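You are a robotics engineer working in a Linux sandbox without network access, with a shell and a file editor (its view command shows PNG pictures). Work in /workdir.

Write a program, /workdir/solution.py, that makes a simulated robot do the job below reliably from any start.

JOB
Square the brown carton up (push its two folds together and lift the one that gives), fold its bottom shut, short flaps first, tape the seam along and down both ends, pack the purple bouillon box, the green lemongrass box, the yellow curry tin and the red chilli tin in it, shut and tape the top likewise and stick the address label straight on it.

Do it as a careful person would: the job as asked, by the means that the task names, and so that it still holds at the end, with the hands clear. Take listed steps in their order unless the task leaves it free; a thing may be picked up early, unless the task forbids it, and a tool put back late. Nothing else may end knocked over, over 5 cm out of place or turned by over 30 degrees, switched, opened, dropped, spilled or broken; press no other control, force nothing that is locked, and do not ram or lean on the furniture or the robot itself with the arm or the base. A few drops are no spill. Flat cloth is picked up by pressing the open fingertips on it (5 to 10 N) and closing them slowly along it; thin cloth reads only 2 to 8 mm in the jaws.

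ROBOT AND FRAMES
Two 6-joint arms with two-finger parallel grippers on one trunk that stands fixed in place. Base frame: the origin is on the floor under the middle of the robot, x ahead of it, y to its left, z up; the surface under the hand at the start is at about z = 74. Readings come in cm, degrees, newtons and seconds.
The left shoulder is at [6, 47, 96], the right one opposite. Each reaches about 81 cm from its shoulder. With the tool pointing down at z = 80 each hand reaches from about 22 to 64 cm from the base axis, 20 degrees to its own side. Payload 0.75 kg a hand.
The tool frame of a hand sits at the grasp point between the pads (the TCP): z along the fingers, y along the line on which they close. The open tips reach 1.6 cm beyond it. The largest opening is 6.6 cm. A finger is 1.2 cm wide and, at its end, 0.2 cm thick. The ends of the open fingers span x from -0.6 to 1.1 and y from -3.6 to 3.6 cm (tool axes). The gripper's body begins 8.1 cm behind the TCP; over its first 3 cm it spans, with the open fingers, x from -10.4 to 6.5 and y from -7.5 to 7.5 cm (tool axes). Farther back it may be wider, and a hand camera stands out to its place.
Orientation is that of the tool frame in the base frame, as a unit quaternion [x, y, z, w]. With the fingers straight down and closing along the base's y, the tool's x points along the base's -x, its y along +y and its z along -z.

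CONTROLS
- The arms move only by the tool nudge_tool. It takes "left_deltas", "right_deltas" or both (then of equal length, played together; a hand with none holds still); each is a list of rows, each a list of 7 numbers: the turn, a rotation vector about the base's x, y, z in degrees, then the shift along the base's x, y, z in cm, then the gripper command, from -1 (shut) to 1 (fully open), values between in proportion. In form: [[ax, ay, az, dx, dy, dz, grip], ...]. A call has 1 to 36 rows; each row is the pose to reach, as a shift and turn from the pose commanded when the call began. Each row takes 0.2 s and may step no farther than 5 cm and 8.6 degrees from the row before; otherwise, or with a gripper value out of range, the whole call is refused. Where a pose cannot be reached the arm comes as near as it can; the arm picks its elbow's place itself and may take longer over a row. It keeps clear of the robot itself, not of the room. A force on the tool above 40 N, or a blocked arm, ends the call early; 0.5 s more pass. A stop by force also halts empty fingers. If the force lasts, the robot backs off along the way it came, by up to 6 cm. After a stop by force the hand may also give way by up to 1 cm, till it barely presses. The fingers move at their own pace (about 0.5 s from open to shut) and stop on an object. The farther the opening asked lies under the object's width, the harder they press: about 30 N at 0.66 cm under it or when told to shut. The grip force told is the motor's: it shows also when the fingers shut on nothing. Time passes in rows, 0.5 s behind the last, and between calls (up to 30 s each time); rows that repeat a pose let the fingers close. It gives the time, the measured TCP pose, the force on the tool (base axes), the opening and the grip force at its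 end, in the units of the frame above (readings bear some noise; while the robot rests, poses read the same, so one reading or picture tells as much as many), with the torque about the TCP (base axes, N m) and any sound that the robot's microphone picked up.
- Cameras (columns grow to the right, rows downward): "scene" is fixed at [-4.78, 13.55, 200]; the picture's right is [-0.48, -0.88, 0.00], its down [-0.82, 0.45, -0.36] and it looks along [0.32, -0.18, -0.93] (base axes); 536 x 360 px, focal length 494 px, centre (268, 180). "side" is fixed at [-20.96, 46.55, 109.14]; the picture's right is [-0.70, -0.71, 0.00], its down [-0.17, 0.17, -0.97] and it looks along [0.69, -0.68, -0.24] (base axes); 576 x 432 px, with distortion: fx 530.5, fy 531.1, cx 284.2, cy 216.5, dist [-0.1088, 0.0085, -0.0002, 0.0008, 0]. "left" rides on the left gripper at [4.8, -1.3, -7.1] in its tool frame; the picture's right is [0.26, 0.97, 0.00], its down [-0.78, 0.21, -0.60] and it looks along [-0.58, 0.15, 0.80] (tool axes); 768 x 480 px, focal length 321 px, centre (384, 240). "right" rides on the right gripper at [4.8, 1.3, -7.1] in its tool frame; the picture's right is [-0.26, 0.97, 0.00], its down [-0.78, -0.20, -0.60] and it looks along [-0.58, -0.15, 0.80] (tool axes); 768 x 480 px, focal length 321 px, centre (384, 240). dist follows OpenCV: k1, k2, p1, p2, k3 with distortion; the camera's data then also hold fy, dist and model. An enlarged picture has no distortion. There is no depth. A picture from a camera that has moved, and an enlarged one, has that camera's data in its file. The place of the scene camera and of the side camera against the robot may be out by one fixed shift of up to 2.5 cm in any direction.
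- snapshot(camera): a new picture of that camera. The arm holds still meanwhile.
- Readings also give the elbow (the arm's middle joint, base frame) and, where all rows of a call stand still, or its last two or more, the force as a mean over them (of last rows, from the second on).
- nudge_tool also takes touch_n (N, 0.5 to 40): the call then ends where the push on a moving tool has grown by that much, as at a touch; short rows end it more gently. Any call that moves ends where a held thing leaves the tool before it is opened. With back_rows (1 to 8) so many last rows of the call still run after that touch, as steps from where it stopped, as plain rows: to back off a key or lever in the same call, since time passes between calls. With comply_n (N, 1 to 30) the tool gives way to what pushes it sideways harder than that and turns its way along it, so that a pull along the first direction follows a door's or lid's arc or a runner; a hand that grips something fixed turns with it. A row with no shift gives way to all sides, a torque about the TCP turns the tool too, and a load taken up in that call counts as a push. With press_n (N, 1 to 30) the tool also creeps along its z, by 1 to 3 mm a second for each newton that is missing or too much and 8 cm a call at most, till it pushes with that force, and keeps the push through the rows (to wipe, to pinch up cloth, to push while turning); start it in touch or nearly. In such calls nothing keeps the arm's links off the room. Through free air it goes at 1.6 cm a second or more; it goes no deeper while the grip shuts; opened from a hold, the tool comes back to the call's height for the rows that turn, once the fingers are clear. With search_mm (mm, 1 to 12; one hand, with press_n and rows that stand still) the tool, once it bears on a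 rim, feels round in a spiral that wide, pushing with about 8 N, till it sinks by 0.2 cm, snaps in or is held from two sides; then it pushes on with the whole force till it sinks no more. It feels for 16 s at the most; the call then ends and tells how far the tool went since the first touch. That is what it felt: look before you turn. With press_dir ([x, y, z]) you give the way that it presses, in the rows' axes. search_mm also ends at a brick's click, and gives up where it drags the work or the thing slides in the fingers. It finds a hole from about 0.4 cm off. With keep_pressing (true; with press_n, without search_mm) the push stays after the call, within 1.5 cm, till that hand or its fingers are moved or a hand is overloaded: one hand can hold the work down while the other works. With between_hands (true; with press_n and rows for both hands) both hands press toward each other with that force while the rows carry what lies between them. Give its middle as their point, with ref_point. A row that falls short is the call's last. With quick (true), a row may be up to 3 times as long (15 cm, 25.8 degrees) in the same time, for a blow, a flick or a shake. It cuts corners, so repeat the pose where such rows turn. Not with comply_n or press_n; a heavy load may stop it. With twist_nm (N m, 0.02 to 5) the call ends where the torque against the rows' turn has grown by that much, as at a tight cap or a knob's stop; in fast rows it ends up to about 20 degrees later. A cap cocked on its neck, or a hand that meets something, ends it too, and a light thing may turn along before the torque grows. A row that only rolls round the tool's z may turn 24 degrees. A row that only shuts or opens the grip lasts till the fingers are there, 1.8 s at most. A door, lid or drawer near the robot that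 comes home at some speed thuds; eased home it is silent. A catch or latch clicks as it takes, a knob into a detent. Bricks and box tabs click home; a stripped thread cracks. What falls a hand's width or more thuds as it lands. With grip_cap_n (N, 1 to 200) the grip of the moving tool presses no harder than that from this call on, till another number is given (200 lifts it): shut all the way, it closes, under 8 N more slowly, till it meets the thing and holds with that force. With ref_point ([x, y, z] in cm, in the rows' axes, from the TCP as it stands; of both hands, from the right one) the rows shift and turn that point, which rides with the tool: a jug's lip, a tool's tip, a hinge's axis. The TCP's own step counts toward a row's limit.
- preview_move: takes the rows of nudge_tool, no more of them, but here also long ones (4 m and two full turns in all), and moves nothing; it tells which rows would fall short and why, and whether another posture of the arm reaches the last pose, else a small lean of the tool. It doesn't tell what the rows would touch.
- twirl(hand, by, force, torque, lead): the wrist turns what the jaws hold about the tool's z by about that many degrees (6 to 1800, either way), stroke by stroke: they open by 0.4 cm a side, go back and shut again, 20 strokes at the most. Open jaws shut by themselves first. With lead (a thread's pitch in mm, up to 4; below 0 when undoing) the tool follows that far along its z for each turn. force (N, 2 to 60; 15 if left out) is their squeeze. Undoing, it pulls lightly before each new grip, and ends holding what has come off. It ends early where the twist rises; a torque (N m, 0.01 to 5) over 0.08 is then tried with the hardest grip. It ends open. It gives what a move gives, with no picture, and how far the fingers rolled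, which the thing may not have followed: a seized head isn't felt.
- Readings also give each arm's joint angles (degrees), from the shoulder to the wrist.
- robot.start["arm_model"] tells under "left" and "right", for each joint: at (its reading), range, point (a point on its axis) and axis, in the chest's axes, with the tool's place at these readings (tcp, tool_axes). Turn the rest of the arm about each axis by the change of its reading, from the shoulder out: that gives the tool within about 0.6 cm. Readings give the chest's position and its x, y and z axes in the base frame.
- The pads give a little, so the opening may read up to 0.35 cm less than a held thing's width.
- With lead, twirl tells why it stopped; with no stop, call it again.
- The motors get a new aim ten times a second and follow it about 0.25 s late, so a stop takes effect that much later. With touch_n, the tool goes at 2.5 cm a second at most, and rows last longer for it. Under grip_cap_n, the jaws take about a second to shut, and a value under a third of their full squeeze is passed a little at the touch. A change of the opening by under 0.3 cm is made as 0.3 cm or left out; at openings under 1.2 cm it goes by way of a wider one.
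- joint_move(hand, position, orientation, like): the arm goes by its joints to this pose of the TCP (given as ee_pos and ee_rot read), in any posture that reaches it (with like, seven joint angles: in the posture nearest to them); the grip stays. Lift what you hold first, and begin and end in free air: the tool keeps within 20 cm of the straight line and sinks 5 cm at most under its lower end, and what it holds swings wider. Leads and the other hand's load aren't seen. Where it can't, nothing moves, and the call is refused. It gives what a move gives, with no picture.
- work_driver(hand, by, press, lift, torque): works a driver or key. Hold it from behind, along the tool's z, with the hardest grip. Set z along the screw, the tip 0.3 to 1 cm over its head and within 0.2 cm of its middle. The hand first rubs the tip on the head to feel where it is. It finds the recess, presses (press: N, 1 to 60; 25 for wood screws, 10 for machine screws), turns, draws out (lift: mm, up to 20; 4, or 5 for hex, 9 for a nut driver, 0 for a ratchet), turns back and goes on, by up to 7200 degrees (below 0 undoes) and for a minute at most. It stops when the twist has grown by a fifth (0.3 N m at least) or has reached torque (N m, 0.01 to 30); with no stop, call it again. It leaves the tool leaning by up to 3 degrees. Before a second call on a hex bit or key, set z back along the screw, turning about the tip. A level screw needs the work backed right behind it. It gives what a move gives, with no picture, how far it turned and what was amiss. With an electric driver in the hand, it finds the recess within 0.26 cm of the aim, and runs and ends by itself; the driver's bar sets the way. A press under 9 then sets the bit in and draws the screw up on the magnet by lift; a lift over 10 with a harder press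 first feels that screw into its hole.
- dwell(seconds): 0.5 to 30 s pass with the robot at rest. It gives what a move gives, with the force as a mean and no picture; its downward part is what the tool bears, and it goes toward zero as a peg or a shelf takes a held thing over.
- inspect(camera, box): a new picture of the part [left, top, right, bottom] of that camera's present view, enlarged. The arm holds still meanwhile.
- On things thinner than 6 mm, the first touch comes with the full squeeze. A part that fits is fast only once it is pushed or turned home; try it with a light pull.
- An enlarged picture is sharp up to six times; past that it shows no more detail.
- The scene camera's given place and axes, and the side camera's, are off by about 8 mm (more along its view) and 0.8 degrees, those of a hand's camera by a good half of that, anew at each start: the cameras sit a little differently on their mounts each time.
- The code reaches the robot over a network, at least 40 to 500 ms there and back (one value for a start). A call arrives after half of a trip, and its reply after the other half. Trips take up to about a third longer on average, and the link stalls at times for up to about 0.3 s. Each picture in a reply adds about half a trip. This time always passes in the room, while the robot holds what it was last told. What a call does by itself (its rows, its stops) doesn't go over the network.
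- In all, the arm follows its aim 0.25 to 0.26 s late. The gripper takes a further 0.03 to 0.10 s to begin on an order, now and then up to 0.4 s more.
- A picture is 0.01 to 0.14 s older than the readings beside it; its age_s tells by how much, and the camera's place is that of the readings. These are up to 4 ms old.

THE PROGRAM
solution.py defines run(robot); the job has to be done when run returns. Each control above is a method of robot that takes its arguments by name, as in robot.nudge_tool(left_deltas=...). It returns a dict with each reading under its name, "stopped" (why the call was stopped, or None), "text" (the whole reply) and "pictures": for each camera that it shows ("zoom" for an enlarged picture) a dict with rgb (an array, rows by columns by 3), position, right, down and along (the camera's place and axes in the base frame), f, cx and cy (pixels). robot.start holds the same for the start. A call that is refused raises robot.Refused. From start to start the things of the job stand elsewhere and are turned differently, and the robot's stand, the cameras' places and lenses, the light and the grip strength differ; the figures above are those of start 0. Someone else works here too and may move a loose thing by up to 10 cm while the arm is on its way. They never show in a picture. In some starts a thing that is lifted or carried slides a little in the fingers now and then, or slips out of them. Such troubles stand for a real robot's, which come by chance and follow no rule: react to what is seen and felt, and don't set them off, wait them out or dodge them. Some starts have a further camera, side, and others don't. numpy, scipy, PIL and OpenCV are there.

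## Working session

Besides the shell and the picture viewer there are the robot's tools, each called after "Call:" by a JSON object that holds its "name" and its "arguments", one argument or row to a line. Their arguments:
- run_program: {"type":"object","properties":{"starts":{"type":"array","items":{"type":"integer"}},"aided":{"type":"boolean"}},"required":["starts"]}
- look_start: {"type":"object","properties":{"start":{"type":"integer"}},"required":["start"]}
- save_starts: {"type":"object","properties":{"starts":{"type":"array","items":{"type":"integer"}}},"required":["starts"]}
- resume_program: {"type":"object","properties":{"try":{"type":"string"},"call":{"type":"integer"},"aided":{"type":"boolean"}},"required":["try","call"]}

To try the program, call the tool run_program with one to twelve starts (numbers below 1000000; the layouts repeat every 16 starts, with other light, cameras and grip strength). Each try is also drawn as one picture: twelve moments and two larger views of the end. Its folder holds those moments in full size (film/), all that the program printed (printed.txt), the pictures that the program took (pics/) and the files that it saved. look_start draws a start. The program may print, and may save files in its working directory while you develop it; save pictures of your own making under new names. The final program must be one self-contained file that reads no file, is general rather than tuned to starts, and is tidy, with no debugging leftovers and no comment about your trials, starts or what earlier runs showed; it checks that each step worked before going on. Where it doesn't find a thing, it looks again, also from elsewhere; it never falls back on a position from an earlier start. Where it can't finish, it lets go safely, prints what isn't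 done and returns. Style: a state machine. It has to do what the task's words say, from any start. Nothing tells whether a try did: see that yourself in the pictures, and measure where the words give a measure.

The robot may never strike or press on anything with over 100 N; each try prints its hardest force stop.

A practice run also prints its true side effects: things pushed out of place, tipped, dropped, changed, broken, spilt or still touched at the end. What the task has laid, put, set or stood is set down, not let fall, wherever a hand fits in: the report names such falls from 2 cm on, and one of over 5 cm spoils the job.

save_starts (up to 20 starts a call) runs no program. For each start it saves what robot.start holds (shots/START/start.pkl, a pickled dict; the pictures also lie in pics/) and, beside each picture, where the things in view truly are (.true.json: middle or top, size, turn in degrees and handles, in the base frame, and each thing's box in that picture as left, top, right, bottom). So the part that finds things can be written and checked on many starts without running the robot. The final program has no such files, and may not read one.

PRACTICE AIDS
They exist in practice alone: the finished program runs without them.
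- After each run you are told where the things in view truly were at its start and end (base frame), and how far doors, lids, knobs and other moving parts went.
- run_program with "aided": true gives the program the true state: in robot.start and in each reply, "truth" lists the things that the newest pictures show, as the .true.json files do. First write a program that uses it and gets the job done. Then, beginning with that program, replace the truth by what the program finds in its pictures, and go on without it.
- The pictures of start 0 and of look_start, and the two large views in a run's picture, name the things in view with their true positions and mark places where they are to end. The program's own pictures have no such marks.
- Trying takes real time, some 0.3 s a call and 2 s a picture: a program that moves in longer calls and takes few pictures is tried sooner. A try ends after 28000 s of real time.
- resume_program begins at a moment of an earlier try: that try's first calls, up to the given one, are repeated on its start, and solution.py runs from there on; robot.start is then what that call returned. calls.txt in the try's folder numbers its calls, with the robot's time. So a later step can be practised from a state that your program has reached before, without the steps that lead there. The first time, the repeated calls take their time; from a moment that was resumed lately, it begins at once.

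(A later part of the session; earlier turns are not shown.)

```bash
cd /workdir && cat src/p5_bench.py
```

```text
# ----------------------------------------------------------------- the bench

class Bench:
    """What is known of the table: finds the things and moves the goods about."""

    def __init__(self, robot):
        self.hands = Hands(robot)
        self.eyes = Eyes(self.hands)
        self.left, self.right = self.hands.arms
        self.goods, self.flat, self.gun, self.label = new_things()
        self.packed, self.failed, self.box = [], [], None
        self.edge, self.border, self.work = None, None, None
        self.put_back = None

    @property
    def loose(self):
        return [good for good in self.goods if good not in self.packed]

    def note(self, thing):
        self.hands.obstacles[thing.name] = thing.blocks()

    def park(self, *arms):
        for arm in arms:
            if np.abs(arm.reading - PARKED).max() > 5:
                arm.travel(PARKED + arm.offset)

    def peek(self, arm, target, sides):
        """A hand camera's picture of a point, from one of the offsets in sides."""
        poses = [arm.look_pose(target + side, target, heading(a) + Z / 5) for side in sides for a in range(0, 360, 30)]
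        poses = [T for T in poses if self.hands.allows(arm, [T], room=3)]
        if not poses:
            raise Trouble('no place to look from')
        arm.goto([arm.choose(poses, lambda T: [T])])
        return self.eyes.hand(arm)

    def views(self, region, arms):
        """Pictures of a region: from the scene camera, again with the free arms out of its way, then from their cameras."""
        yield self.eyes.scene()
        self.park(*arms)
        yield self.eyes.scene()
        x0, x1, y0, y1 = region
        for y in np.interp((0.5, 0.2, 0.8), (0, 1), (y0, y1)):
            target = V((x0 + x1) / 2, y, TABLE)
            arm = min(arms, key=lambda arm: norm(arm.shoulder - target))
            yield self.peek(arm, target, [unit((arm.shoulder - target) * (1, 1, 0)) * d + Z * 38 for d in (10, 18, 26)])
            self.park(arm)

    def confirm(self, thing, view, place):
        """Measure a thing that a picture suggests at a place."""
        if place is None:
            return False
        close = view if view.arm else self.eyes.scene(at(thing.posed(place), thing.solids))
        if thing.fit([close], place, 1.0):
            self.note(thing)
            return True
        return False

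    def locate(self, things, arms):
        missing = list(things)
        for view in self.views(np.array([t.region for t in things]).mean(0), arms):
            missing = [t for t in missing if not self.confirm(t, view, t.seek(view))]
            if not missing:
                return
        raise Trouble('did not find the ' + ' and the '.join(t.name for t in missing))

    def sight(self, thing, arm):
        """A last look with the hand that is about to take a thing."""
        expected, views = thing.place, [self.eyes.hand(arm)]
        if not (thing.fit(views, expected, 0.6, 10) or thing.fit(views + [self.eyes.scene(thing.points)], expected, 0.6, 10)):
            raise Trouble(f'the {thing.name} is not where it was')
        self.note(thing)

    def see_box(self, *arms, needed=True):
        """Fit the carton to the scene camera's picture and to those of the given hands; gives the pictures."""
        views = [self.eyes.scene(self.box.points)] + [self.eyes.hand(arm) for arm in arms]
        found = self.box.fit(views, 0.68 if needed else 0.58)
        if needed and not (found or self.box.fit([self.eyes.scene()] + views, 0.55, wide=True)):
            raise Trouble('the carton does not look as it should')
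        self.note(self.box)
        return views

    # Moving the goods

    def grasps(self, good, arm, place, kinds, blocks=None):
        """The grasps (tool poses in the thing's frame) by which an arm can take a good at a place, but none that has failed twice."""
        for kind in kinds:
            for side in good.sides(20):
                K = good.grasp(side, *kind)
                T = on_table(*place) @ K
                if sum(a is arm and (gap(T, F) < (1.5, 30)).all() for a, F in self.failed) < 2 and self.can_hold(good, arm, T, blocks):
                    yield K

    def can_hold(self, good, arm, T, blocks=None):
        return self.hands.allows(arm, [shifted(T, Z * 6), T], blocks or self.hands.blocks([good.name]), good.width + 1.7)

    def packing_grasps(self, good, place, blocks=None):
        return self.grasps(good, self.right, place, [(30, 0), (18, 0)] if good.round else [(8, 0.7), (0, 2), (14, 0)], blocks)

    def moving_grasps(self, good, arm, place, blocks=None):
        kinds = [(15, 0), (30, 0), (-15, 0), (-28, 0)] if good.round else [(0, 0), (15, 0), (0, 2), (28, 1), (-15, 0), (0, 0, 14), (0, 0, -14)]
        return self.grasps(good, arm, place, kinds, blocks)

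    def packable(self, good, place, blocks=None):
        return next(self.packing_grasps(good, place, blocks), None) is not None

    def later_blocks(self):
        """What will stand on the table, apart from the goods, while the carton is packed."""
        box = Box(self.work + Y, 90, True)
        box.flaps[[FRONT, BACK]] = -28
        return box.blocks() + self.gun.blocks() + self.label.blocks()

    def gettable(self, good, place):
        blocks = self.later_blocks()
        return self.packable(good, place, blocks) or next(self.moving_grasps(good, self.left, place, blocks), None) is not None

    def free_places(self, good, keep_clear):
        """Places on the table with room for a good, the nearest first."""
        blocks, places = self.hands.blocks([good.name]), []
        for x in np.arange(self.edge + 2.5, 60, 1.5):
            for y in np.arange(-30, 22, 1.5):
                for yaw in [0] if good.round else range(0, 180, 15):
                    hull = at(on_table(x, y, yaw), good.hull[good.hull[:, 2] == 0] + Z)
                    if hull[:, 0].min() > self.edge - 0.5 and hull[:, 0].max() < 62 and hull[:, 1].max() < self.border:
                        room = min(distance(blocks, hull).min(), distance(keep_clear, hull).min() + 1.2)
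                        if room > 1.5:
                            places.append((norm(good.place[:2] - (x, y)) - 2.5 * min(room, 4), x, y, yaw))
        return [V(*place[1:]) for place in sorted(places)]

    def plan_move(self, good, keep_clear, suits):
        """Arm, grasp and goal for moving a good to a place that suits, or None."""
        grasps = [(arm, K) for arm in self.hands.arms for K in self.moving_grasps(good, arm, good.place)]
        places = self.free_places(good, keep_clear) if grasps else []
        for spare, place in [(spare, place) for spare in (0.7, 0.2) for place in places]:
            if all(suits(place + spare * d) for d in (Y, X, -Y, -X, 0)):
                for arm, K in grasps:
                    for yaw in sorted(good.sides(40), key=lambda yaw: abs(wrap(place[2] + yaw - good.place[2]))):
                        if self.can_hold(good, arm, on_table(*place + (0, 0, yaw)) @ K):
                            return arm, K, place + (0, 0, yaw)
        return None

    def take(self, good, arm, K):
        other = self.left if arm is self.right else self.right
        self.park(other)
        arm.grip(min(OPEN, good.width + 1.7), hold=0)
        arm.goto([shifted(good.pose @ K, Z * 6), good.pose @ K])
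        arm.move(shifted(good.pose @ K, Z * 4.5))
        self.sight(good, arm)
        T = good.pose @ K
        arm.move(shifted(T, Z * 4))
        arm.settle(shifted(T, Z * 4))
        self.failed.append((arm, T))
        for z in (1.3, 0):
            lag = arm.lag[2]
            arm.shift(Z * (T[2, 3] + z - arm.pose[2, 3]), cm=1.0, loaded=True)
            if arm.lag[2] < min(lag, 0) - 0.75 and arm.pose[2, 3] - T[2, 3] > 1:
                raise Trouble(f'the hand has met something over the {good.name}')
        arm.grip(0, hold=3, grip_cap_n=22 if good.round else 12)
        if abs(arm.width - good.width) > 0.8:
            raise Trouble(f'missed the {good.name}')
        self.failed.clear()
        K = inv(good.pose) @ arm.pose
        arm.held, origin = at(inv(K), good.hull), good.place
        self.put_back = lambda: self.set_down(good, arm, K, origin)
        del self.hands.obstacles[good.name]
        arm.shift(Z * 6, cm=2, carrying=True)

    def check_grip(self, good, arm):
        if abs(arm.width - good.width) > 0.8:
            self.put_back = None
            raise Trouble(f'lost the {good.name}')

    def release(self, good, arm):
        self.put_back, arm.held = None, np.zeros((0, 3))
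        arm.grip(min(OPEN, good.width + 0.8), grip_cap_n=200)

    def set_down(self, good, arm, K, place):
        self.check_grip(good, arm)
        T = on_table(*place) @ K
        arm.goto([shifted(T, Z * 6), T])
        self.check_grip(good, arm)
        arm.move([shifted(T, Z * 1.5), shifted(T, Z * 0.7), T], cm=1.5, loaded=True, carrying=True)
        self.release(good, arm)
        good.place = place
        self.note(good)
        arm.shift(Z * 7, loaded=True)

    def move_good(self, good, arm, K, place):
        self.take(good, arm, K)
        self.set_down(good, arm, K, place)
        self.park(arm)

    def move_aside(self, good, keep_clear):
        """Take a good out of the way, to a place from which it can be packed later."""
        later = self.later_blocks() + self.hands.blocks([good.name, 'carton'])
        plan = good is self.loose[0] and self.plan_move(good, keep_clear, lambda place: self.packable(good, place, later))
        plan = plan or self.plan_move(good, keep_clear, lambda place: self.gettable(good, place))
        if plan:
            self.move_good(good, *plan)
        return bool(plan)

    def bring_in_reach(self, good):
        """Move a good to where the right hand can take it, after moving one that blocks this."""
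        keep_clear, suits = self.box.blocks(), lambda place: self.packable(good, place)
        plan = self.plan_move(good, keep_clear, suits)
        if plan:
            return self.move_good(good, *plan)
        for other in self.loose[1:]:
            del self.hands.obstacles[other.name]
            plan = self.plan_move(good, keep_clear, suits)
            self.note(other)
            wanted = plan and [block(on_table(*place), (-7.5, 7.5), (-6, 6), (0, 5)) for place in (plan[2], good.place)]
            if plan and self.move_aside(other, keep_clear + wanted):
                return None
        raise Trouble(f'no way to get at the {good.name}')
```

```bash
cd /workdir && cat src/p6_job.py | sed -n 1,420p
```

```text
# ------------------------------------------------------------------- the job

TASKS = ('square the carton', 'fold its bottom', 'tape its bottom', 'pack the goods', 'fold its top', 'tape its top', 'stick the label on')
PINCH_U, SCOOP_TILT, SCOOP_DEPTH, TUBE, BENT = 13.0, 50, 2.3, 25.2, 7
GUN_ANGLE, PATIENCE = 41, 22


class Job(Bench):
    """Each state is a method that does one step, checks it and names the next state."""

    # Where to go on after trouble in a state, if not in the same one.
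    AFTER_TROUBLE = dict(calibrate='survey', stand_up='make_room', square='make_room', long_flaps='short_flaps',
                         fetch_gun='hold_shut', hang_gun='hold_shut', tape='hold_shut', return_gun='check_tape', check_tape='hold_shut')

    def __init__(self, robot):
        super().__init__(robot)
        self.done, self.depth, self.gun_home, self.gun_grip, self.sag = 0, None, None, None, None

    def run(self, state='survey'):
        effort = {}
        while state:
            stage = state, self.done, len(self.packed)
            effort[stage] = effort.get(stage, 0) + 1
            if effort[stage] > PATIENCE:
                self.let_go()
                print('Not done: ' + ', '.join(TASKS[self.done:]) + '.')
                return
            try:
                state = getattr(self, state)()
            except (Trouble, self.hands.robot.Refused) as trouble:
                print(f'{state}: {trouble}')
                effort[stage] += 3
                self.let_go()
                state = self.AFTER_TROUBLE.get(state, state)
        print('The carton is packed, taped and labelled.')

    def let_go(self):
        """Put down what is held, open the hands and take them away; each part is tried whatever the others do."""
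        def clear(arm):
            arm.held = np.zeros((0, 3))
            arm.goal = arm.pose
            arm.grip(min(OPEN, arm.width + 2.5), grip_cap_n=200)
            if self.hands.room(arm, arm.q) < 3 or arm.tip[2] < TABLE + 15:
                back = shifted(arm.goal, -4 * arm.goal[:3, 2])
                arm.move([back, shifted(back, Z * 6)], cm=1.5, loaded=True)
        put_back, self.put_back = self.put_back, None
        for step in [put_back] * bool(put_back) + [lambda: clear(self.right), lambda: clear(self.left),
                                                   lambda: self.park(self.right), lambda: self.park(self.left)]:
            try:
                step()
            except (Trouble, self.hands.robot.Refused) as trouble:
                print(f'while letting go: {trouble}')

    # Looking round

    def survey(self):
        self.eyes.forget()
        self.hands.obstacles = {'unseen': [block(np.eye(4), (19, 85), (-100, 100), (0, 84))]}
        self.park(self.left, self.right)
        for view in self.views(self.flat.region, self.hands.arms):
            place = self.flat.seek(view)
            if place is not None:
                self.eyes.errors[30:] = place
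                if self.eyes.calibrate(view if view.arm else self.eyes.scene(at(on_table(*place), FLAT_CARTON), 9), FLAT_CARTON):
                    return 'calibrate'
        raise Trouble('did not find the flat carton')

    def calibrate(self):
        """Picture the carton from widely different postures, which shows each joint's offset."""
        middle, rng = at(on_table(*self.eyes.errors[30:]), (7.5, 0, 0)), self.hands.rng
        for arm in self.hands.arms:
            postures = []
            while len(postures) < 40:
                eye = middle + rng.uniform((max(-24, 21 - middle[0]), -25, 22), (14, 25, 38)) + Y * 8 * arm.sign
                T = arm.look_pose(eye, middle + rng.normal(0, (4, 4, 0)), heading(rng.uniform(0, 360)) + Z * rng.uniform(-0.3, 0.5))
                postures += [q for q in arm.postures(T) if arm.margin(q) > 8 and abs(q[3]) < 120 and self.hands.room(arm, q) > 5][:1]
            spread, chosen = np.array(postures) * (1, 1, 1, 0.6, 1, 0.3), [0]
            while len(chosen) < 9:
                chosen.append(int(np.linalg.norm(spread[:, None] - spread[chosen], axis=2).min(1).argmax()))
            fitted = 0
            while chosen:
                k = min(chosen, key=lambda k: np.abs(postures[k] - arm.q).sum())
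                chosen.remove(k)
                arm.travel(postures[k])
                self.hands.call('dwell', seconds=0.5)
                fitted += self.eyes.calibrate(self.eyes.hand(arm, balance=True), FLAT_CARTON)
            self.park(arm)
            if fitted < 6:
                raise Trouble(f'the {arm.side} camera\'s pictures of the carton do not agree')
        return 'take_stock'

    def take_stock(self):
        for things in ([self.flat], self.goods + [self.label], [self.gun]):
            self.locate(things, self.hands.arms)
        del self.hands.obstacles['unseen']
        self.edge = min(thing.points[:, 0].min() for thing in self.goods + [self.flat])
        self.border = min(22, max(good.points[:, 1].max() for good in self.goods) + 2.5)
        self.work = V(np.clip(self.edge + 11.5, 40, 41), -14.5, -46)
        return 'make_room'

    # Squaring the carton

    @staticmethod
    def scoop_pose(T, v, z):
        return T @ tip_pose(aim(tilt(Y, SCOOP_TILT), X), V(PINCH_U, v, z), 3.5)

    @staticmethod
    def raising(T, table, *stages):
        """Tool poses under the carton's near edge, by its angle, by how far its far edge has slid on and by the opening."""
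        return [T @ pose(aim(tilt(Y, min(SCOOP_TILT, 92 - BENT - a)), X), V(PINCH_U, 12.7 + slid, table + 0.5) - TUBE * V(0, cosd(a), -sind(a)))
                @ pose(p=(0, -width / 2, SCOOP_DEPTH - TIP)) for a, slid, width in stages]

    def scoop_path(self, T):
        return [self.scoop_pose(T, -13.8, z) for z in (8, 0)] + self.raising(T, 0, (5, 0, OPEN), (45, 1, 0), (90, -13, 0))

    def holding_down(self, T, blocks):
        """The left hand's way down onto the flat carton, as near to the right hand as it reaches, or None."""
        for x, y in ((3, -2), (1, -3), (-1, -4), (-3, -4)):
            p = at(T, (x, y, 1.2))
            for lean in (25, 35, 44):
                path = [tip_pose(aim(tilt((p - self.left.shoulder) * (1, 1, 0), lean), -Z), p + Z * z) for z in (7, 0)]
                if self.hands.allows(self.left, path, blocks, OPEN):
                    return path
        return None

    def sweep(self, place):
        """Places that the flat carton passes on its way to a new one."""
        return [place_of(blend(self.flat.posed(self.flat.place) @ pose(p=7.5 * X), on_table(*place) @ pose(p=7.5 * X), t) @ pose(p=-7.5 * X))
                for t in np.linspace(0, 1, 5)]

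    def in_the_way(self, blocks):
        return [good for good in self.goods if distance(blocks, at(good.pose, good.hull)).min() < 0.4]

    def scoop_place(self):
        """The nearest place of the flat carton at which the right hand has room to scoop it up."""
        rim = grid(*self.flat.extents[0][:2], (1, 1), 9)[::9]
        fixed, now = self.gun.blocks() + self.label.blocks(), at(self.flat.pose, rim)
        low, high = np.minimum(now.min(0), (0, -49, 0)), np.maximum(now.max(0), (63, 20, 99))
        room = min(0.8, distance(fixed, now).min() - 0.05)
        moves = [(np.hypot(x, y) + 0.3 * abs(a), x, y, a) for x in np.arange(-9, 18, 1.5) for y in np.arange(-12, 13, 1.5) for a in range(-24, 41, 4)]
        best = None
        for cost, x, y, a in sorted(moves):
            if best and cost > best[0]:
                break
            middle = at(self.flat.pose, 7.5 * X) + (x, y, 0)
            place = place_of(pose(turn(Z, self.flat.place[2] + a), middle) @ pose(p=-7.5 * X))
            T, spare = on_table(*place), 0.9 * (cost > 0)
            start = self.scoop_pose(T, -13.8, 0)
            hand = at(start, self.right.shapes[-1])
            if min(start[0, 3] - self.edge + 1.5, distance(FURNITURE[1:], hand).min() + 0.3, distance(fixed, hand).min() - 0.5) < spare:
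                continue
            hold = self.right.plan(self.scoop_path(T))[0] > 5 + spare * 3 and self.holding_down(shifted(T, V(1, -1, 0) * (0.4 + 0.6 * spare)), fixed)
            if not hold:
                continue
            way = self.sweep(place)
            swept = np.vstack([at(on_table(*p), rim) for p in way])
            if distance(fixed, swept).min() > room and (swept >= low - 0.1).all() and (swept <= high + 0.1).all():
                blocks = [b for p in way[1:] if cost > 0 for b in self.flat.blocks(p)]
                blocks += [block(T, (2, 22), (-28, -12), (0, 5)), block(hold[1], (-3, 8), (-4, 4), (-12, -6))]
                cost += 7 * len(self.in_the_way(blocks))
                if not best or cost < best[0]:
                    best = cost, place, blocks
        if not best:
            raise Trouble('no room to pick the carton up')
        return best[1:]

    def make_room(self):
        """Clear the goods from where the carton is worked on, and draw it to where it can be picked up."""
        self.park(self.left, self.right)
        self.locate([self.flat] + self.goods, self.hands.arms)
        place, needed = self.scoop_place()
        needed += [block(on_table(*self.work), (-15, 15), (-15, 15), (0, 18), 15)]
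        blocking = self.in_the_way(needed) or [good for good in self.goods if not self.gettable(good, good.place)]
        if blocking:
            if not any(self.move_aside(good, needed) for good in blocking):
                raise Trouble('no free place for the goods')
            return 'make_room'
        if norm(place - self.flat.place) < 0.1:
            return 'stand_up'
        arm, old = self.right, self.flat.place
        away = bearing(at(self.flat.pose, 7.5 * X) - arm.shoulder) - old[2]
        K = tip_pose(aim(tilt(heading(away), 15), -heading(away)), V(7.5, 0, 1.0))
        arm.grip(OPEN, hold=0)
        arm.goto([shifted(self.flat.pose @ K, Z * 6), on_table(*place) @ K])
        self.sight(self.flat, arm)
        arm.move(shifted(self.flat.pose @ K, Z * 1.0))
        arm.feel(-Z, 3)
        sink = arm.goal[2, 3] - (self.flat.pose @ K)[2, 3] - 0.3
        arm.move([shifted(on_table(*p) @ K, Z * sink) for p in self.sweep(place)], cm=1, deg=3, loaded=True)
        arm.shift(Z * 7, loaded=True)
        self.park(arm)
        self.locate([self.flat], self.hands.arms)
        if norm(self.flat.place - place) > 0.7 * norm(old - place) + 0.7:
            raise Trouble('the carton did not follow the hand')
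        return 'make_room'

    def stand_up(self):
        """While the left hand holds the carton down, slide a finger under its back flap; raise it on its far edge and grip it."""
        left, arm = self.hands.arms
        self.hands.move({}, {left: OPEN, arm: OPEN}, hold=0)
        arm.goto(self.scoop_path(self.flat.pose))
        self.sight(self.flat, arm)
        hold = self.holding_down(self.flat.pose, self.hands.blocks(['carton']))
        if not hold:
            raise Trouble('no place to hold the carton down')
        left.goto(hold)
        left.move(shifted(hold[1], Z * 0.8), cm=2)
        left.feel(-Z, 3.5)
        press = -Z * 2.3 + unit((left.shoulder - left.tip) * (1, 1, 0)) * 1.3
        left.shift(press, cm=0.8, loaded=True)
        self.sight(self.flat, arm)
        T = self.flat.pose
        arm.move(self.scoop_pose(T, -13.8, 0.8), cm=2)
        table = at(arm.feel(-Z, 3), (0, 3.5, TIP))[2] - TABLE
        scoop = lambda *steps: [self.scoop_pose(T, v, table + z) for v, z in steps]
        arm.move(scoop((-13.8, 0.25), (-11.8, 0.3)), cm=0.35, loaded=True)
        arm.move(scoop((-11.5, 1.8), (-10.7, 4.5)), cm=0.4, hold=10, loaded=True)
        arm.move(scoop((-11.3, 1.0), (-10.3, 0.7)), cm=0.7, loaded=True)
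        if arm.lag @ T[:3, 1] > 0.9:
            raise Trouble('the finger did not get under the flap')
        left.move([shifted(left.goal, -1.3 * press), shifted(left.goal, Z * 10 - press)], cm=1.5, loaded=True)
        self.park(left)
        stages = [(a, a / 45, np.interp(a, (10, 33, 37), (OPEN, 1.3, 0))) for a in np.linspace(6, 39, 18)]
        stages += stages[-1:] * 3
        arm.play(self.raising(T, table, *stages), [width for *_, width in stages], loaded=True)
        if not 0.06 < arm.width < 0.55:
            raise Trouble('the back flap is not between the fingers')
        rise = self.raising(T, table, (55, -2, 0), (70, -7, 0), (90, -13, 0))
        arm.move([shifted(R, Z * z) for R, z in zip(rise, (1, 2.5, 2.5))], cm=2, loaded=True, carrying=True)
        arm.shift(Z * (TABLE + TUBE - 1.5 - arm.tip[2]), cm=0.7, loaded=True)
        arm.grip(1.4)
        arm.shift(-Z * 2.3, cm=0.6, loaded=True)
        arm.grip(0, hold=2)
        if arm.width < 0.06:
            raise Trouble('missed the flap')
        self.depth = TABLE + TUBE - arm.tip[2]
        del self.hands.obstacles['carton']
        return 'square'

    def square(self):
        """With the carton in the air, push its left fold round until the creases stay square; then set it down."""
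        left, right = self.hands.arms
        tip_level = TABLE + TUBE - self.depth
        back = pose(turn(Z, -45), (40.3, -13, TABLE + 7))
        held = lambda T: T @ tip_pose(aim(tilt(-Y, BENT), X), V(0, (FLAP - self.depth) * sind(BENT), tip_level - TABLE))
        right.move([shifted(blend(right.goal, held(back), 0.15), Z * 5), held(back)], carrying=True)
        self.hands.obstacles['carton'] = [block(back, (-25, 14), (-1.5, 1.5), (0, TUBE))]

        def post(angle, off=0.0):
            along, out = -heading(angle), heading(angle + 90)
            pointing = -60 + 0.45 * (wrap(bearing(-out) - 45) + 60)
            return tip_pose(aim(heading(pointing), -Z), at(back, -9 * X + 11 * along + (0.4 + off) * out + Z * (TUBE - 9)))
        left.grip(0, hold=0)
        left.goto([shifted(post(0, 8), Z * 6), post(0, 6)] + [post(a) for a in range(0, 140, 20)])
        left.move([post(0, 6), post(0, 1)])
        self.box, first = Box((0, 0, -45), 88, False), 0
        for _ in range(3):
            left.move([post(a) for a in np.linspace(first, 152, 12)], cm=2, hold=5, loaded=True)
            left.move([post(a) for a in np.linspace(152, 85, 6)[1:]] + [post(80, 3)], loaded=True)
            first = 80
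        left.move(post(80, 8))
        down = on_table(*self.work) @ pose(p=(-2, 6.8, 0))
        self.hands.move({left: shifted(left.goal, V(-3, 14, 4)), right: held(down)}, cm=1.5, loaded=True)
        right.grip(4)
        right.move(down @ tip_pose(aim(tilt(Y, 20), X), Z * (TUBE + 3)), loaded=True)
        self.box = Box(self.work, 88, False)
        self.note(self.box)
        self.park(left, right)
        self.see_box()
        if abs(self.box.state[3] - 90) > 9:
            raise Trouble('the carton is not square')
        self.done = 1
        return 'short_flaps'

    # Folding

    def pinch_flap(self, arm, k, x, leans, goal=None, angles=()):
        """Take hold of a flap in a way that lets the hand carry the carton to a goal and turn the flap to the angles.
        Gives the tool's pose in the hinge's frame as a function of the flap's angle."""
        hinge, a0 = self.box.hinge(k), self.box.flaps[k]
        then = hinge if goal is None else on_table(*goal) @ inv(self.box.pose) @ hinge
        path = lambda how: ([hinge @ flap_pinch(a0, *how, r, x) for r in (10.5, 5.3)]
                            + [then @ flap_pinch(a, *how, 5.3, x) for a in (a0, *angles)])
        how = arm.choose([(camera, lean) for camera in (1, -1) for lean in leans], path)
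        arm.grip(5, hold=0)
        arm.goto(path(how))
        self.see_box(arm)
        arm.move(self.box.hinge(k) @ flap_pinch(self.box.flaps[k], *how, 5.3, x), cm=1.5)
        arm.grip(0)
        if arm.width < 0.06:
            raise Trouble('missed the flap')
        return lambda a, r=5.3: flap_pinch(a, *how, r, x)

    def centre_box(self):
        """Slide the carton by its front flap to where both hands can work on it."""
        box, arm = self.box, self.right
        if norm(box.state[:2] - self.work[:2]) < 1.5 and abs(wrap(box.state[2] - self.work[2])) < 5.5:
            return
        pinch = self.pinch_flap(arm, FRONT, 3, (-30, -15, 0, 15, 30), self.work)
        start, K = box.pose, inv(box.pose) @ arm.goal
        arm.move([blend(start, on_table(*self.work), t) @ K for t in np.linspace(0, 1, 7)[1:]], cm=2, loaded=True)
        box.state[:3] = self.work
        arm.grip(3)
        arm.move(box.hinge(FRONT) @ pinch(box.flaps[FRONT], 12), loaded=True)
        self.see_box(arm)

    def short_flaps(self):
        """Fold each short flap right round to its wall, so that it stays level; the other hand steadies the carton."""
        left, right = self.hands.arms
        box = self.box
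        if box.flaps[FRONT] > 30:
            return 'long_flaps'
        self.see_box()
        self.centre_box()
        if RIGHT in box.known:
            pinch = self.pinch_flap(right, RIGHT, 0, (0,), angles=(50,))
            hinge = box.hinge(RIGHT)
            box.known.remove(RIGHT)
            right.move([hinge @ pinch(a) for a in (17, 34, 50)], deg=6, hold=2, loaded=True)
            right.move([hinge @ pinch(a) for a in (35, 20)], hold=0, loaded=True)
            right.grip(OPEN, hold=0)
            right.move(shifted(hinge @ pinch(10), Z * 4.5), loaded=True)
            box.flaps[RIGHT] = 20
            self.see_box(right)
        self.hands.move({}, {left: OPEN, right: OPEN}, hold=0)
        ready = lambda camera, first, out: [fingertip(on_flap(first, r, 1.2, -1.5 * camera), camera, out) for r in (10.5, 5.6)]
        stop = lambda camera, off: fingertip(V(-1.5 * camera, -0.45 - off, -1.2), camera, 35)
        first = {LEFT: min(box.flaps[LEFT], 0) - 8, RIGHT: min(box.flaps[RIGHT], 20) - 8}
        paths = {(right, RIGHT): lambda c: ready(c, first[RIGHT], 20) + [T for _, T, _ in tuck(c, first[RIGHT], 20)],
                 (left, LEFT): lambda c: [shifted(stop(c, 3), Z * 3), stop(c, 0)] + [T for _, T, _ in tuck(c, first[LEFT], 35)]}
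        camera = {}
        for (arm, k), path in paths.items():
            placed = lambda c: [box.hinge(k) @ T for T in path(c)]
            camera[k] = arm.choose((1, -1), placed)
            arm.goto(placed(camera[k]))
        self.see_box(left, right)
        self.hands.move({left: [box.hinge(LEFT) @ stop(camera[LEFT], off) for off in (2, 0)],
                         right: box.hinge(RIGHT) @ ready(camera[RIGHT], first[RIGHT], 20)[1]}, cm=1.5)
        if right.lag[2] < -1.2:
            box.flaps[RIGHT] = 0
            raise Trouble('a finger has landed on the right flap')
        way_back, blocked = {}, False
        for arm, k, out in ((right, RIGHT, 20), (left, LEFT, 35)):
            if arm is left:
                box.flaps[RIGHT] = 90
                self.see_box(left, needed=False)
                box.known.clear()
                left.move([box.hinge(k) @ T for T in (stop(camera[k], 1.5), ready(camera[k], first[k], out)[1])], loaded=True)
            rows = [(a, box.hinge(k) @ T, width) for a, T, width in tuck(camera[k], first[k], out)]
            _, poses, widths = zip(*rows + rows[-1:] * 4)
            arm.play(poses, widths, loaded=True)
            for _ in range(2):
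                if arm.pose[2, 3] - poses[-1][2, 3] > 0.8:
                    arm.grip(widths[-1] + 1.4)
                    arm.move(poses[-1], cm=0.6, loaded=True)
                    arm.grip(widths[-1], hold=3)
            blocked |= arm.lag[2] < -2.2
            rows = [row[1:] for row in rows[::-1] if row[0] >= 88]
            way_back[arm] = rows + [(shifted(rows[-1][0], Z * z), OPEN) for z in (2, 4, 6, 7)]
        self.hands.call('dwell', seconds=4)
        self.hands.play({arm: [T for T, _ in rows] for arm, rows in way_back.items()},
                        {arm: [w for _, w in rows] for arm, rows in way_back.items()}, loaded=True)
        box.flaps[[LEFT, RIGHT]] = 87
        self.hands.move({left: shifted(left.goal, Z * 3 - 7 * box.hinge(LEFT)[:3, 1]), right: shifted(right.goal, Z * 2 - 5 * box.hinge(RIGHT)[:3, 1] - 2 * box.pose[:3, 1])})
        views = self.see_box(left, right)
        box.flaps[[LEFT, RIGHT]] = [box.short_flap_angle(k, views) for k in (LEFT, RIGHT)]
        LOG('    short flaps', box.flaps)
        if blocked or box.flaps[[LEFT, RIGHT]].min() < 78:
            raise Trouble('a short flap does not stay down')
        return 'long_flaps'

    def long_flaps(self):
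        """The left hand holds the back flap while the right one shuts the front flap; then it shuts its own and holds both down."""
        left, right = self.hands.arms
        box = self.box

        def front(a, off=0.1):
            p = on_flap(a, np.interp(a, (50, 90), (5.5, 5.3)), off, 1.5) + give(a, 2.2)
            return box.hinge(FRONT) @ fingertip(p, -1, np.interp(a, (50, 90), (22, 28)))

        def back(p, roll, width):
            R = aim(tilt(-X, 45), X)
            return box.hinge(BACK) @ tip_pose(turn(X, -roll) @ R, p + 5 * X, -np.sign(R[1, 1]) * width / 2)
        pinch = lambda a: back(on_flap(a, 5.3, -BOARD / 2) + Y * max(a, 0) / 60, a, 0)
        push = [(V(0, y, z), roll, width) for y, z, roll, width in
                ((6.1, 2.3, 54, 0.9), (6.5, 2.0, 48, 1.5), (6.9, 1.7, 42, 2.1), (7.1, 1.3, 36, 2.7), (7.1, 0.9, 30, 3.3), (7.1, 0.4, 24, 3.9),
                 (7.0, -0.1, 18, 4.5), (6.8, -0.7, 12, 4.5), (6.5, -1.3, 6, 4.5), (6.1, -2.0, 0, 4.5), (5.6, -2.6, 0, 4.5), (5.3, -3, 0, 4.5))]
        box.flaps[[FRONT, BACK]] = np.minimum(box.flaps[[FRONT, BACK]], 50)
        self.centre_box()
        self.hands.move({}, {left: 5, right: OPEN}, hold=0)
        a, b = min(box.flaps[FRONT], 45), min(box.flaps[BACK], 45)
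        right.goto([front(a, 4), front(a), front(45), front(90)])
        left.goto([pinch(b) @ pose(p=-6.5 * Z), pinch(b), pinch(60), back(*push[-1])])
        self.see_box(left, right)
        a, b = min(box.flaps[FRONT], 45), min(box.flaps[BACK], 45)
        self.hands.move({left: pinch(b), right: front(a, 1.5)}, cm=1.5)
        left.grip(0)
        if left.width < 0.06:
            raise Trouble('missed the back flap')
        b = min(b, 2)
        left.move(pinch(b), loaded=True)
        right.move([front(x) for x in np.r_[np.arange(a, 88, 15), 90, 96]], cm=0.8, loaded=True)
        if norm(right.lag) > 2.5:
            raise Trouble('the front flap is stuck')
        box.flaps[[FRONT, BACK]] = 90, b
        self.see_box(left, needed=False)
        self.hands.move({left: [pinch(x) for x in (15, 30, 45, 60)], right: front(96)}, deg=6, loaded=True)
        box.flaps[BACK] = 30
        push += push[-1:] * 3
        left.play([back(*row) for row in push], [width for *_, width in push], loaded=True)
        box.flaps[BACK] = 90
        self.check_shut()
        right.shift(Z * 10 - 3 * box.pose[:3, 1], loaded=True)
        self.note(box)
        self.park(right)
        self.see_box(left)
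        self.done = 5 if box.upright else 2
        return 'fetch_gun'
```

```bash
cd /workdir && cat src/p6_job.py | sed -n 420,820p
```

```text
        return 'fetch_gun'

    def check_shut(self):
        """The left hand, which presses on both flaps, must have come to rest astride the seam at the height of shut flaps."""
        if abs(self.left.tip[2] - TABLE - self.box.top - 0.2) > 1 or abs(self.left.lag @ self.box.pose[:3, 1]) > 1.8:
            raise Trouble('the long flaps are not shut')
        self.box.flaps[:], self.box.known = 90, {FRONT, RIGHT, BACK, LEFT}

    # Taping

    def gun_lift(self, home):
        """From the grip on the lying gun's handle: up, half round so that the camera is below, and tilted out."""
        arm, box = self.right, self.box
        grip, R = home[:3, 3], home[:3, :3]
        aside = at(box.pose, (19, -3, box.top + 22))
        first, last = bearing(grip - arm.shoulder), bearing(aside - arm.shoulder)
        above = lambda t: arm.shoulder + heading(first + t * (last - first)) * 38 + Z * 21
        path = [pose(R, grip + (above(0) - grip) * (1 - cosd(a), 1 - cosd(a), sind(a))) for a in (20, 40, 60, 90)]
        total = (box.state[2] - 90 - bearing(R[:, 0])) % 360 - 360 * (wrap(bearing(R[:, 0]) - first) < 0)
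        path += [pose(turn(Z, total * k / 4) @ R, above(k / 8)) for k in range(1, 5)]
        return path + [pose(box.pose[:3, :3] @ aim(tilt(Y, 55), -Y), aside)]

    def fetch_gun(self):
        """Lift the gun by its handle, so that it hangs nose down. After a slip it still goes back to where it first lay."""
        arm, gun = self.right, self.gun
        self.locate([gun], [arm])
        grip = lambda T, twist: T @ pose(aim(-Z, heading(twist)), HANDLE + Z * (GUN_LEVEL + 0.1))
        path = lambda twist: [shifted(grip(gun.pose, twist), Z * 9), grip(gun.pose, twist)] + self.gun_lift(grip(gun.pose, twist))
        twist = max(range(-16, 17, 2), key=lambda twist: min(arm.plan(path(twist))[0], 4) - abs(twist) / 10)
        arm.grip(OPEN, hold=0)
        arm.goto(path(twist))
        self.sight(gun, arm)
        arm.move(grip(gun.pose, twist), cm=1.5)
        arm.grip(0, grip_cap_n=200)
        if not 1.4 < arm.width < 3:
            raise Trouble('missed the gun\'s handle')
        if self.gun_home is None:
            self.gun_home = grip(gun.pose, twist)
        self.gun_grip, self.put_back = pose(aim(V(cosd(GUN_ANGLE), 0, -sind(GUN_ANGLE)), X), HANDLE - Z * 0.4), self.lay_gun
        arm.move(path(twist)[2:], deg=8, loaded=True, carrying=True)
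        del self.hands.obstacles[gun.name]
        return 'hang_gun'

    def hang_gun(self):
        """Measure how the gun hangs; in a lighter grip, swivel it to the angle at which the arm reaches both ends of the carton."""
        arm, wrist = self.right, pose(p=-HAND * Z)
        show = self.with_gun(17, 2.5, 3)
        for swivels in range(3):
            arm.move(show, cm=2.5, deg=4, hold=3, loaded=True, carrying=True)
            if not self.see_gun(range(-30, 57, 2)):
                raise Trouble('cannot see how the gun hangs')
            miss = np.degrees(np.arccos(self.gun_grip[0, 2])) - GUN_ANGLE
            if abs(miss) < 5 or swivels == 2:
                break
            arm.grip(0, grip_cap_n=6)
            arm.move(show @ wrist @ pose(turn(Y, 15 * np.sign(miss) - 2)) @ inv(wrist), deg=3, hold=3, loaded=True, carrying=True)
            arm.grip(0, grip_cap_n=200)
            self.gun_grip = self.gun_grip @ pose(turn(Y, miss))
        self.sag = np.zeros(3)
        self.roll((17, 2.5, 3), cm=1.5)
        self.see_gun()
        return 'tape'

    def with_gun(self, x, z, lean, push=0.0):
        """Tool pose that sets the roller at x and z and has it push along the seam; arm, wrist and pads give under that."""
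        T = gun_pose(x, z, lean) @ self.gun_grip
        moment = push * (T[2, 3] - z) + 1.6 * (x - T[0, 3])
        return self.box.pose @ pose(turn(Y, -0.06 * moment) @ T[:3, :3], T[:3, 3] + V(0.39 * push, 0.14 * abs(push), self.box.top))

    def see_gun(self, swivels=(0, -3, 3)):
        """Fit the gun's pose in the hand, starting from the likeliest of some turns about the line between the pads; tells whether it is seen."""
        tool, G = self.right.pose, inv(self.gun_grip)
        views = [self.eyes.hand(self.left), self.eyes.scene(at(tool @ G, GUN_TAPE), 8)]
        model = lambda x: at(tool @ nudged(x, np.zeros(3)) @ G, GUN_TAPE)
        start = likeliest(views, 'tape', model, [V(0, 0, 0, 0, a, 0) for a in sorted(swivels, key=abs)])
        fit = Fit(views, 'tape', model, start, (0.4, 0.3, 0.4, 1.5, 3, 1.5), 16)
        seen = fit.share > 0.17 and fit.count > 20
        if seen:
            self.gun_grip = inv(nudged(fit.x, np.zeros(3)) @ G)
            self.right.held = at(inv(self.gun_grip), GUN_TAPE.reshape(-1, 3)[::3])
        return seen

    def roll(self, *waypoints, borne=False, cm=0.6, deg=3):
        """Move the roller through places given as for with_gun; unless the carton bears it, note how far it trails."""
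        arm, roller = self.right, at(inv(self.gun_grip), ROLLER)
        arm.move([shifted(self.with_gun(*w), self.sag) for w in waypoints], cm=cm, deg=deg, loaded=True, carrying=True)
        if not borne:
            self.sag = at(arm.goal, roller) - at(arm.pose, roller)

    def hear(self, sound, otherwise):
        if sound not in self.hands.heard:
            raise Trouble(otherwise)

    def dab(self, x, z, lean, push):
        """Tap the roller briskly on an end wall; tells whether it met the wall and whether tape came off the roll."""
        side = np.sign(x)
        self.roll((x + 2.2 * side, z, lean), cm=1.5, deg=5)
        self.roll((x, z, lean, -side * push), borne=True, cm=4.8, deg=8.4)
        met, heard = -side * self.right.lag @ self.box.pose[:3, 0] > 0.55, self.hands.heard
        self.roll((x + 2.2 * side, z, lean), borne=True, cm=2, deg=5)
        return met, 'rip' in heard + self.hands.heard

    def stick(self, x, levels, lean, pushes):
        """Dab at two levels. Where the tape does not take, dab again: lower if the roller went over the rim, else harder
        and for another swivel of the gun, which is measured at the right wall and tried out at the left one."""
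        misses, lower, taken = 0, 0.0, False
        for level, swivels in zip(levels, ((-1, 0, -3, -3, 10), (0, 0))):
            for k, swivel in enumerate(swivels):
                if x < 0:
                    self.gun_grip = self.gun_grip @ pose(turn(Y, swivel))
                elif k:
                    self.see_gun()
                z = level - lower + np.clip(-3.4 - level, -0.1 * k, 0.2 * k)
                met, took = self.dab(x, z, lean, pushes[min(misses, len(pushes) - 1)])
                taken |= took
                if took:
                    break
                if met or taken or x > 0:
                    misses += 1
                else:
                    lower += 0.6
            if not taken:
                raise Trouble('the tape does not stick to the wall')

    def tape(self):
        """Lay the tape up the right wall, along the seam and down the left wall, then tip the blade into it.
        Tape that is being laid is heard ripping off its roll. As far as the dabs pry the jaws apart, the gun droops in them."""
        left, end = self.left, 11 + BOARD + 1.2
        self.roll((end + 2.5, -3.5, -6), cm=1.5, deg=4)
        self.stick(end, (-4.5, -1.7), -6, (3.5, 4.5, 5.5, 6))
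        self.roll((end + 1, 2.5, 0), (10, 2.4, 5), cm=1.2)
        self.see_box(left, needed=False)
        self.see_gun()
        self.roll((10, -1, 5), (1, -1, 5), borne=True)
        self.hear('rip', 'the tape did not stick to the seam')
        top = self.box.pose @ pose(p=Z * self.box.top)
        brace = lambda camera, y, z: top @ tip_pose(aim(tilt(V(0.9, -1, 0), 45), camera * V(1, 0.9, 0)), V(-4, y, z), camera * OPEN / 2)
        way = lambda camera: [brace(camera, 11, 7), brace(camera, 8, 2.5), brace(camera, 5.3, 1.2), brace(camera, 5.8, -3.8)]
        left.move([shifted(left.goal, Z * 8), shifted(left.goal, top[:3, :3] @ V(-4, 6, 11))], OPEN, cm=1.5, loaded=True)
        camera = left.choose((1, -1), way)
        left.goto(way(camera))
        left.move(way(camera)[1:], cm=1.2, loaded=True)
        self.see_box(left, needed=False)
        self.roll((-10.4, -1, 8), (-10.4, 1.8, 8), borne=True)
        self.roll((-end - 2.2, 1.8, 58), cm=2, deg=5)
        width = self.right.width
        self.stick(-end, (-1.6, -3.2), 58, (3.8, 4.4, 4.8))
        x, z = -end, -4.3 + np.clip(4 * (self.right.width - width), 0, 0.8)
        for lean in (45, 38, 34, 31, 29, 27, 23):
            self.roll((x, z, lean, 3.2), borne=True)
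            if 'snap' in self.hands.heard:
                break
            x += np.clip(1.2 - self.right.lag @ self.box.pose[:3, 0], 0, 0.5)
        self.hear('snap', 'the blade did not cut the tape')
        self.roll((-14.5, -4.5, 35), (-15, 2.5, 42), cm=1.5, deg=6)
        left.move(way(camera)[2::-1], loaded=True)
        return 'return_gun'

    def lay_gun(self):
        """Set the gun's nose on the table where it lay, and lower the handle."""
        arm, home = self.right, self.gun_home
        if arm.width < 1.4:
            raise Trouble('the gun has slipped from the hand')
        x = at(inv(self.box.pose), at(arm.pose @ inv(self.gun_grip), ROLLER))[0]
        out = min(4, 46 - norm((home[:3, 3] - arm.shoulder)[:2]))
        lay = [shifted(home, home[:3, 0] * s + Z * (z - 3)) for s, z in
               ((out, 26), (out, 19.5), (out - 3.4, 16.3), (out - 6.5, 12), ((out - 6.5) / 2, 7.3), (0, 3.2))]
        over = [self.with_gun(max(x, -11), 4, 25 * (x < 0)), self.with_gun(max(x, 0), 4, 0), self.with_gun(14, 4, 0)]
        arm.move(over + self.gun_lift(home)[-2:2:-1] + lay[:1], deg=8, loaded=True, carrying=True)
        arm.move(lay[1:], cm=1.5, loaded=True, carrying=True)
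        arm.held = np.zeros((0, 3))
        arm.grip(OPEN)
        arm.shift(Z * 11, loaded=True)
        self.gun.place, self.gun_home = place_of(home @ pose(np.diag([1, -1, -1]), HANDLE * (-1, 1, 0))), None
        self.note(self.gun)

    def return_gun(self):
        self.park(self.left)
        self.put_back = None
        self.lay_gun()
        self.park(self.right)
        self.locate([self.gun], [self.right])
        return 'check_tape'

    def check_tape(self):
        box = self.box
        self.see_box()
        seam = at(box.pose, [(x, y, box.top) for x in np.arange(-10.5, 11, 0.5) for y in (-0.7, 0.7)])
        aside = box.pose[:3, 1] * 4.7
        shares = [coverage(self.eyes.scene(box.points), seam, aside)]
        self.hands.move({}, {arm: OPEN for arm in self.hands.arms}, hold=0)
        for arm in self.hands.arms:
            end = at(box.pose, [(-11.35 * arm.sign, y, box.top - z) for z in (0.8, 1.6, 2.4, 3.2) for y in (-0.7, 0.7)])
            sides = [box.pose[:3, :3] @ V(-x * arm.sign, y, 14) for x in (11, 16) for y in (-6, 0, 6)]
            shares.append(coverage(self.peek(arm, end.mean(0), sides), end, aside))
            self.park(arm)
        if None in shares or shares[0] < 0.93 or min(shares) < 0.85:
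            raise Trouble('the tape does not cover the seam and both ends')
        self.done = 6 if box.upright else 3
        return 'stick_label' if box.upright else 'turn_over'

    def hold_shut(self):
        """After trouble with the taping: press the long flaps down again for another strip."""
        box, left = self.box, self.left
        box.known = {LEFT, RIGHT}
        self.see_box()
        press = lambda x, z: box.pose @ tip_pose(aim(tilt(X, 45), -X), V(x, 0, box.top + z))
        left.grip(OPEN, hold=0)
        left.goto([press(-5, 8), press(-6.3, -3)])
        left.move([press(-5, 0.5), press(-6.3, -3)], cm=1, hold=3, loaded=True)
        self.check_shut()
        self.see_box(left)
        return 'fetch_gun'

    # Turning over and packing

    def turn_over(self):
        """Clasp two opposite edges, roll the carton over about the line between the hands and set it down."""
        box, corner = self.box, V(11.35 - 3.3 * sind(40), 3.3 * cosd(40) - 7.85, 0)
        spot, last = V(self.work[0], self.work[1] + 1.5), -88
        self.see_box()

        def clasp(arm, middle, line, roll, pitch, press):
            B = pose(turn(heading(line), roll) @ turn(Z, line - bearing(corner)), middle)
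            inward = arm.sign * heading(-40)
            R = B[:3, :3] @ aim(inward, Z)
            return tip_pose(turn(np.cross(Z, R[:, 2]), 90 - pitch) @ R, at(B, -arm.sign * corner + inward * press))

        def legs(way):
            a, b, c = at(box.pose, Z * 11.5), V(43, -8, TABLE + 23), V(*spot, TABLE + 6.4)
            line = box.state[2] + bearing(corner)
            return [[(a + Z * 5, line, 0, 50, -5.5), (a, line, 0, 50, -4.5)], [(a, line, 0, 50, 1.3)],
                    [(a + Z * 5, line, 0, 50, 1.3), (b, -85, 0, 90, 1.6)], [(b, -85, way * r, 90, 1.6) for r in range(30, 181, 30)],
                    [(c + Z * 7, last, 180, 50, 1.3), (c, last, 180, 50, 1.3)],
                    [(c, last, 180, 50, -1), (c + Z * 2, last, 180, 48, -4.5), (c + Z * 8, last, 180, 48, -7)]]
        path = lambda arm, way: [clasp(arm, *x) for leg in legs(way) for x in leg]
        way = max((1, -1), key=lambda way: min(arm.plan(path(arm, way))[0] for arm in self.hands.arms))
        self.hands.move({}, {arm: OPEN for arm in self.hands.arms}, hold=0)
        for arm in self.hands.arms:
            arm.goto(path(arm, way))
        self.see_box(*self.hands.arms)
        for k, (leg, cm) in enumerate(zip(legs(way), (2, 1, 2, 2, 1.5, 1.5))):
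            self.hands.move({arm: [clasp(arm, *x) for x in leg] for arm in self.hands.arms}, cm=cm, deg=6, loaded=k > 0)
        self.box = Box((*spot, last + bearing(corner)), 90, True)
        self.note(self.box)
        return 'open_top'

    def open_top(self):
        """Bend the long flaps outward, so that the hand fits in."""
        left, right = self.hands.arms
        box = self.box
        self.park(left, right)
        self.see_box()
        self.centre_box()
        pinches = {right: (FRONT, self.pinch_flap(right, FRONT, 3, (-30, -15, 0, 15, 30), angles=(-55,))),
                   left: (BACK, self.pinch_flap(left, BACK, 5, (45,), angles=(-55,)))}
        flare = lambda angles, r=5.3, **how: self.hands.move(
            {arm: [box.hinge(k) @ shifted(pinch(a, r), Y * min(0, a + 20) / 15 * (arm is left)) for a in angles]
             for arm, (k, pinch) in pinches.items()}, loaded=True, **how)
        flare((-20, -37, -55), deg=5, hold=6)
        flare((-37, -24))
        self.hands.move({}, {left: 4, right: 4}, loaded=True)
        flare((-24,), 12.5)
        box.flaps[[FRONT, BACK]] = -24
        self.note(box)
        self.park(left, right)
        self.see_box()
        if box.flaps[[FRONT, BACK]].max() > -14:
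            raise Trouble('the top does not stay open')
        return 'pack'

    def packing_path(self, good, K, facing, roll):
        """Tool poses down into the carton: the boxes lie side by side in its middle, clear of the short flaps' swing,
        and each tin stands on a box. The hand rolls to reach a side while its body stays between the flaps."""
        pitch = min(0, 15 - np.degrees(np.arccos(-K[2, 2])))
        path = []
        for z, share in ((19.5 - good.level, 0), (8, 0), (4, 1), (0, 1)):
            T = pose(turn(X, roll * good.row * share) @ turn(Z, facing) @ turn(Y, pitch) @ turn(Z, -bearing(K[:3, 0])))
            foot = V(0, (3.7 if good.round else 3.25) * good.row * share, good.level + z - at(T, good.hull)[:, 2].min())
            path.append(self.box.pose @ shifted(T, foot) @ K)
        return path

    def pack(self):
        arm, box, good = self.right, self.box, self.loose[0]
        self.park(self.left, self.right)
        self.see_box()
        if self.find_inside(good, arm, glance=True):
            return 'pack' if self.loose else 'short_flaps'
        self.locate(self.loose, self.hands.arms)
        grasps = list(self.packing_grasps(good, good.place))
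        if not grasps:
            self.bring_in_reach(good)
            return 'pack'
        K = arm.choose(grasps, lambda K: [good.pose @ K])
        self.take(good, arm, K)
        good.level = self.floor_for(good)

        def worth(how):
            path = self.packing_path(good, K, *how)
            hand = np.vstack([at(T, arm.shapes[round(good.width + 1)]) for T in dense(path, 1.5)])
            return box.room_inside(hand) - how[1] / 50 + min(arm.plan(path)[0], 5)
        try:
            how = max([(facing, roll) for facing in (0, 180) for roll in range(8, 21, 2)], key=worth)
            arm.goto(self.packing_path(good, K, *how))
            self.check_grip(good, arm)
            self.see_box(arm)
            path = self.packing_path(good, K, *how)
            arm.move(path[0])
            arm.settle(path[0], 1)
            path = [shifted(T, arm.lag) for T in path]
            arm.move(path[1], cm=2, carrying=True)
            arm.move(path[2:], cm=1.2, loaded=True, carrying=True)
            if arm.lag[2] < -1:
                path[2:] = [shifted(T, box.pose[:3, 1] * 0.7 * good.row) for T in path[2:]]
                arm.move(path[2:], cm=1.2, loaded=True, carrying=True)
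        finally:
            good.level = 0.0
        self.release(good, arm)
        arm.move(path[2::-1], cm=2, loaded=True)
        if not self.find_inside(good, arm):
            raise Trouble(f'the {good.name} is not in the carton')
        return 'pack' if self.loose else 'short_flaps'

    def floor_for(self, good):
        return 2 * BOARD + sum(g.height for g in self.packed if g.row == good.row)

    def find_inside(self, good, arm, glance=False):
        """Look into the carton for a good; one that is found there counts as packed."""
        x, y = self.box.state[:2]
        target = V(x, y, TABLE + 3)
        view = self.eyes.scene(self.box.points) if glance else self.peek(arm, target, [Z * 31 + heading(a) * 2 for a in (0, 180)])
        good.level = self.floor_for(good)
        place = good.seek(view, (x - 10, x + 10, y - 10, y + 10))
        if place is None or (np.abs(at(inv(self.box.pose), V(*place[:2], 0))[:2]) > (10, 6.5)).any():
            good.level = 0.0
            return False
        good.place = place
        good.fit([view], place)
        self.hands.obstacles.pop(good.name, None)
        self.packed.append(good)
        self.done = 3 if self.loose else 4
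        return True

    # The label

    def stick_label(self):
        """Draw the label off its feeder, lay it along the back flap and dab it down with the other hand."""
        left, right = self.hands.arms
        box, label = self.box, self.label
        self.see_box()
        self.locate([label], self.hands.arms)
        flat_hand = aim(tilt(X, 65), -Y)
        end = lambda x, z=0.0: label.pose @ tip_pose(flat_hand, V(x - 5.7, 0, 7.5 + z))
        top = lambda: box.pose @ pose(p=(0, 3, box.top))
        lay = lambda x, z: top() @ tip_pose(flat_hand, V(x, 0, z))
        dab = lambda x, z: top() @ tip_pose(aim(tilt(V(-1, 1, 0), 25), -Y), V(x, 0, z))
        left.grip(3.5, hold=0)
        left.goto([end(-5, 3), end(-3), end(1.3), end(-8, 15), lay(-2.5, 13), lay(-4.4, 0.6)])
        self.sight(label, left)
        left.move(end(-2.5))
        left.settle(end(-2.5), 1)
        left.shift(label.pose[:3, 0] * 3.8, cm=1)
        left.grip(0)
        left.move([end(-2, 1.5), end(-6, 6), end(-8, 15)], cm=0.9, loaded=True)
        right.grip(0, hold=0)
        right.goto([dab(11, 9), dab(3, 0), dab(-4, 0)])
        left.held = grid((-4, 4), (-7, 7), (2, 12), 3)
        left.goto([lay(-2.5, 13), lay(-4.4, 0.6)])
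        self.see_box(right, needed=False)
        left.move(lay(-2.5, 11))
        left.move([lay(-2.5, 6.3), lay(-3.5, 4), lay(-4.4, 0.6)], cm=0.8, loaded=True)
        left.held = np.zeros((0, 3))
        right.move([dab(3.8, 3), dab(3.8, -0.6), dab(3.8, -0.6), dab(3.8, 1.5), dab(0, 1.5), dab(0, -0.6)], cm=1.2, loaded=True)
        left.grip(0.8)
        left.move(lay(-8, 1.2), cm=0.5, loaded=True)
        left.move(lay(-14, 6))
        for x in (-2.5, -4.6):
            right.move([shifted(right.goal, Z * 2.1), dab(x, 1.5), dab(x, -0.6)], cm=1.2, loaded=True)
        right.shift(Z * 8, loaded=True)
        self.park(left, right)
        return 'check_label'

    def check_label(self):
        box, label = self.box, self.label
        self.see_box()
        label.level = box.top - 7.5
        if not label.fit([self.eyes.scene(box.points)], place_of(box.pose @ pose(p=3 * Y)), 2.0, 25):
            raise Trouble('the label is not on the carton')
        if abs(wrap(label.place[2] - box.state[2])) > 6:
            raise Trouble('the label is askew')
        self.done = 7
        return None


def run(robot):
    Job(robot).run()
```

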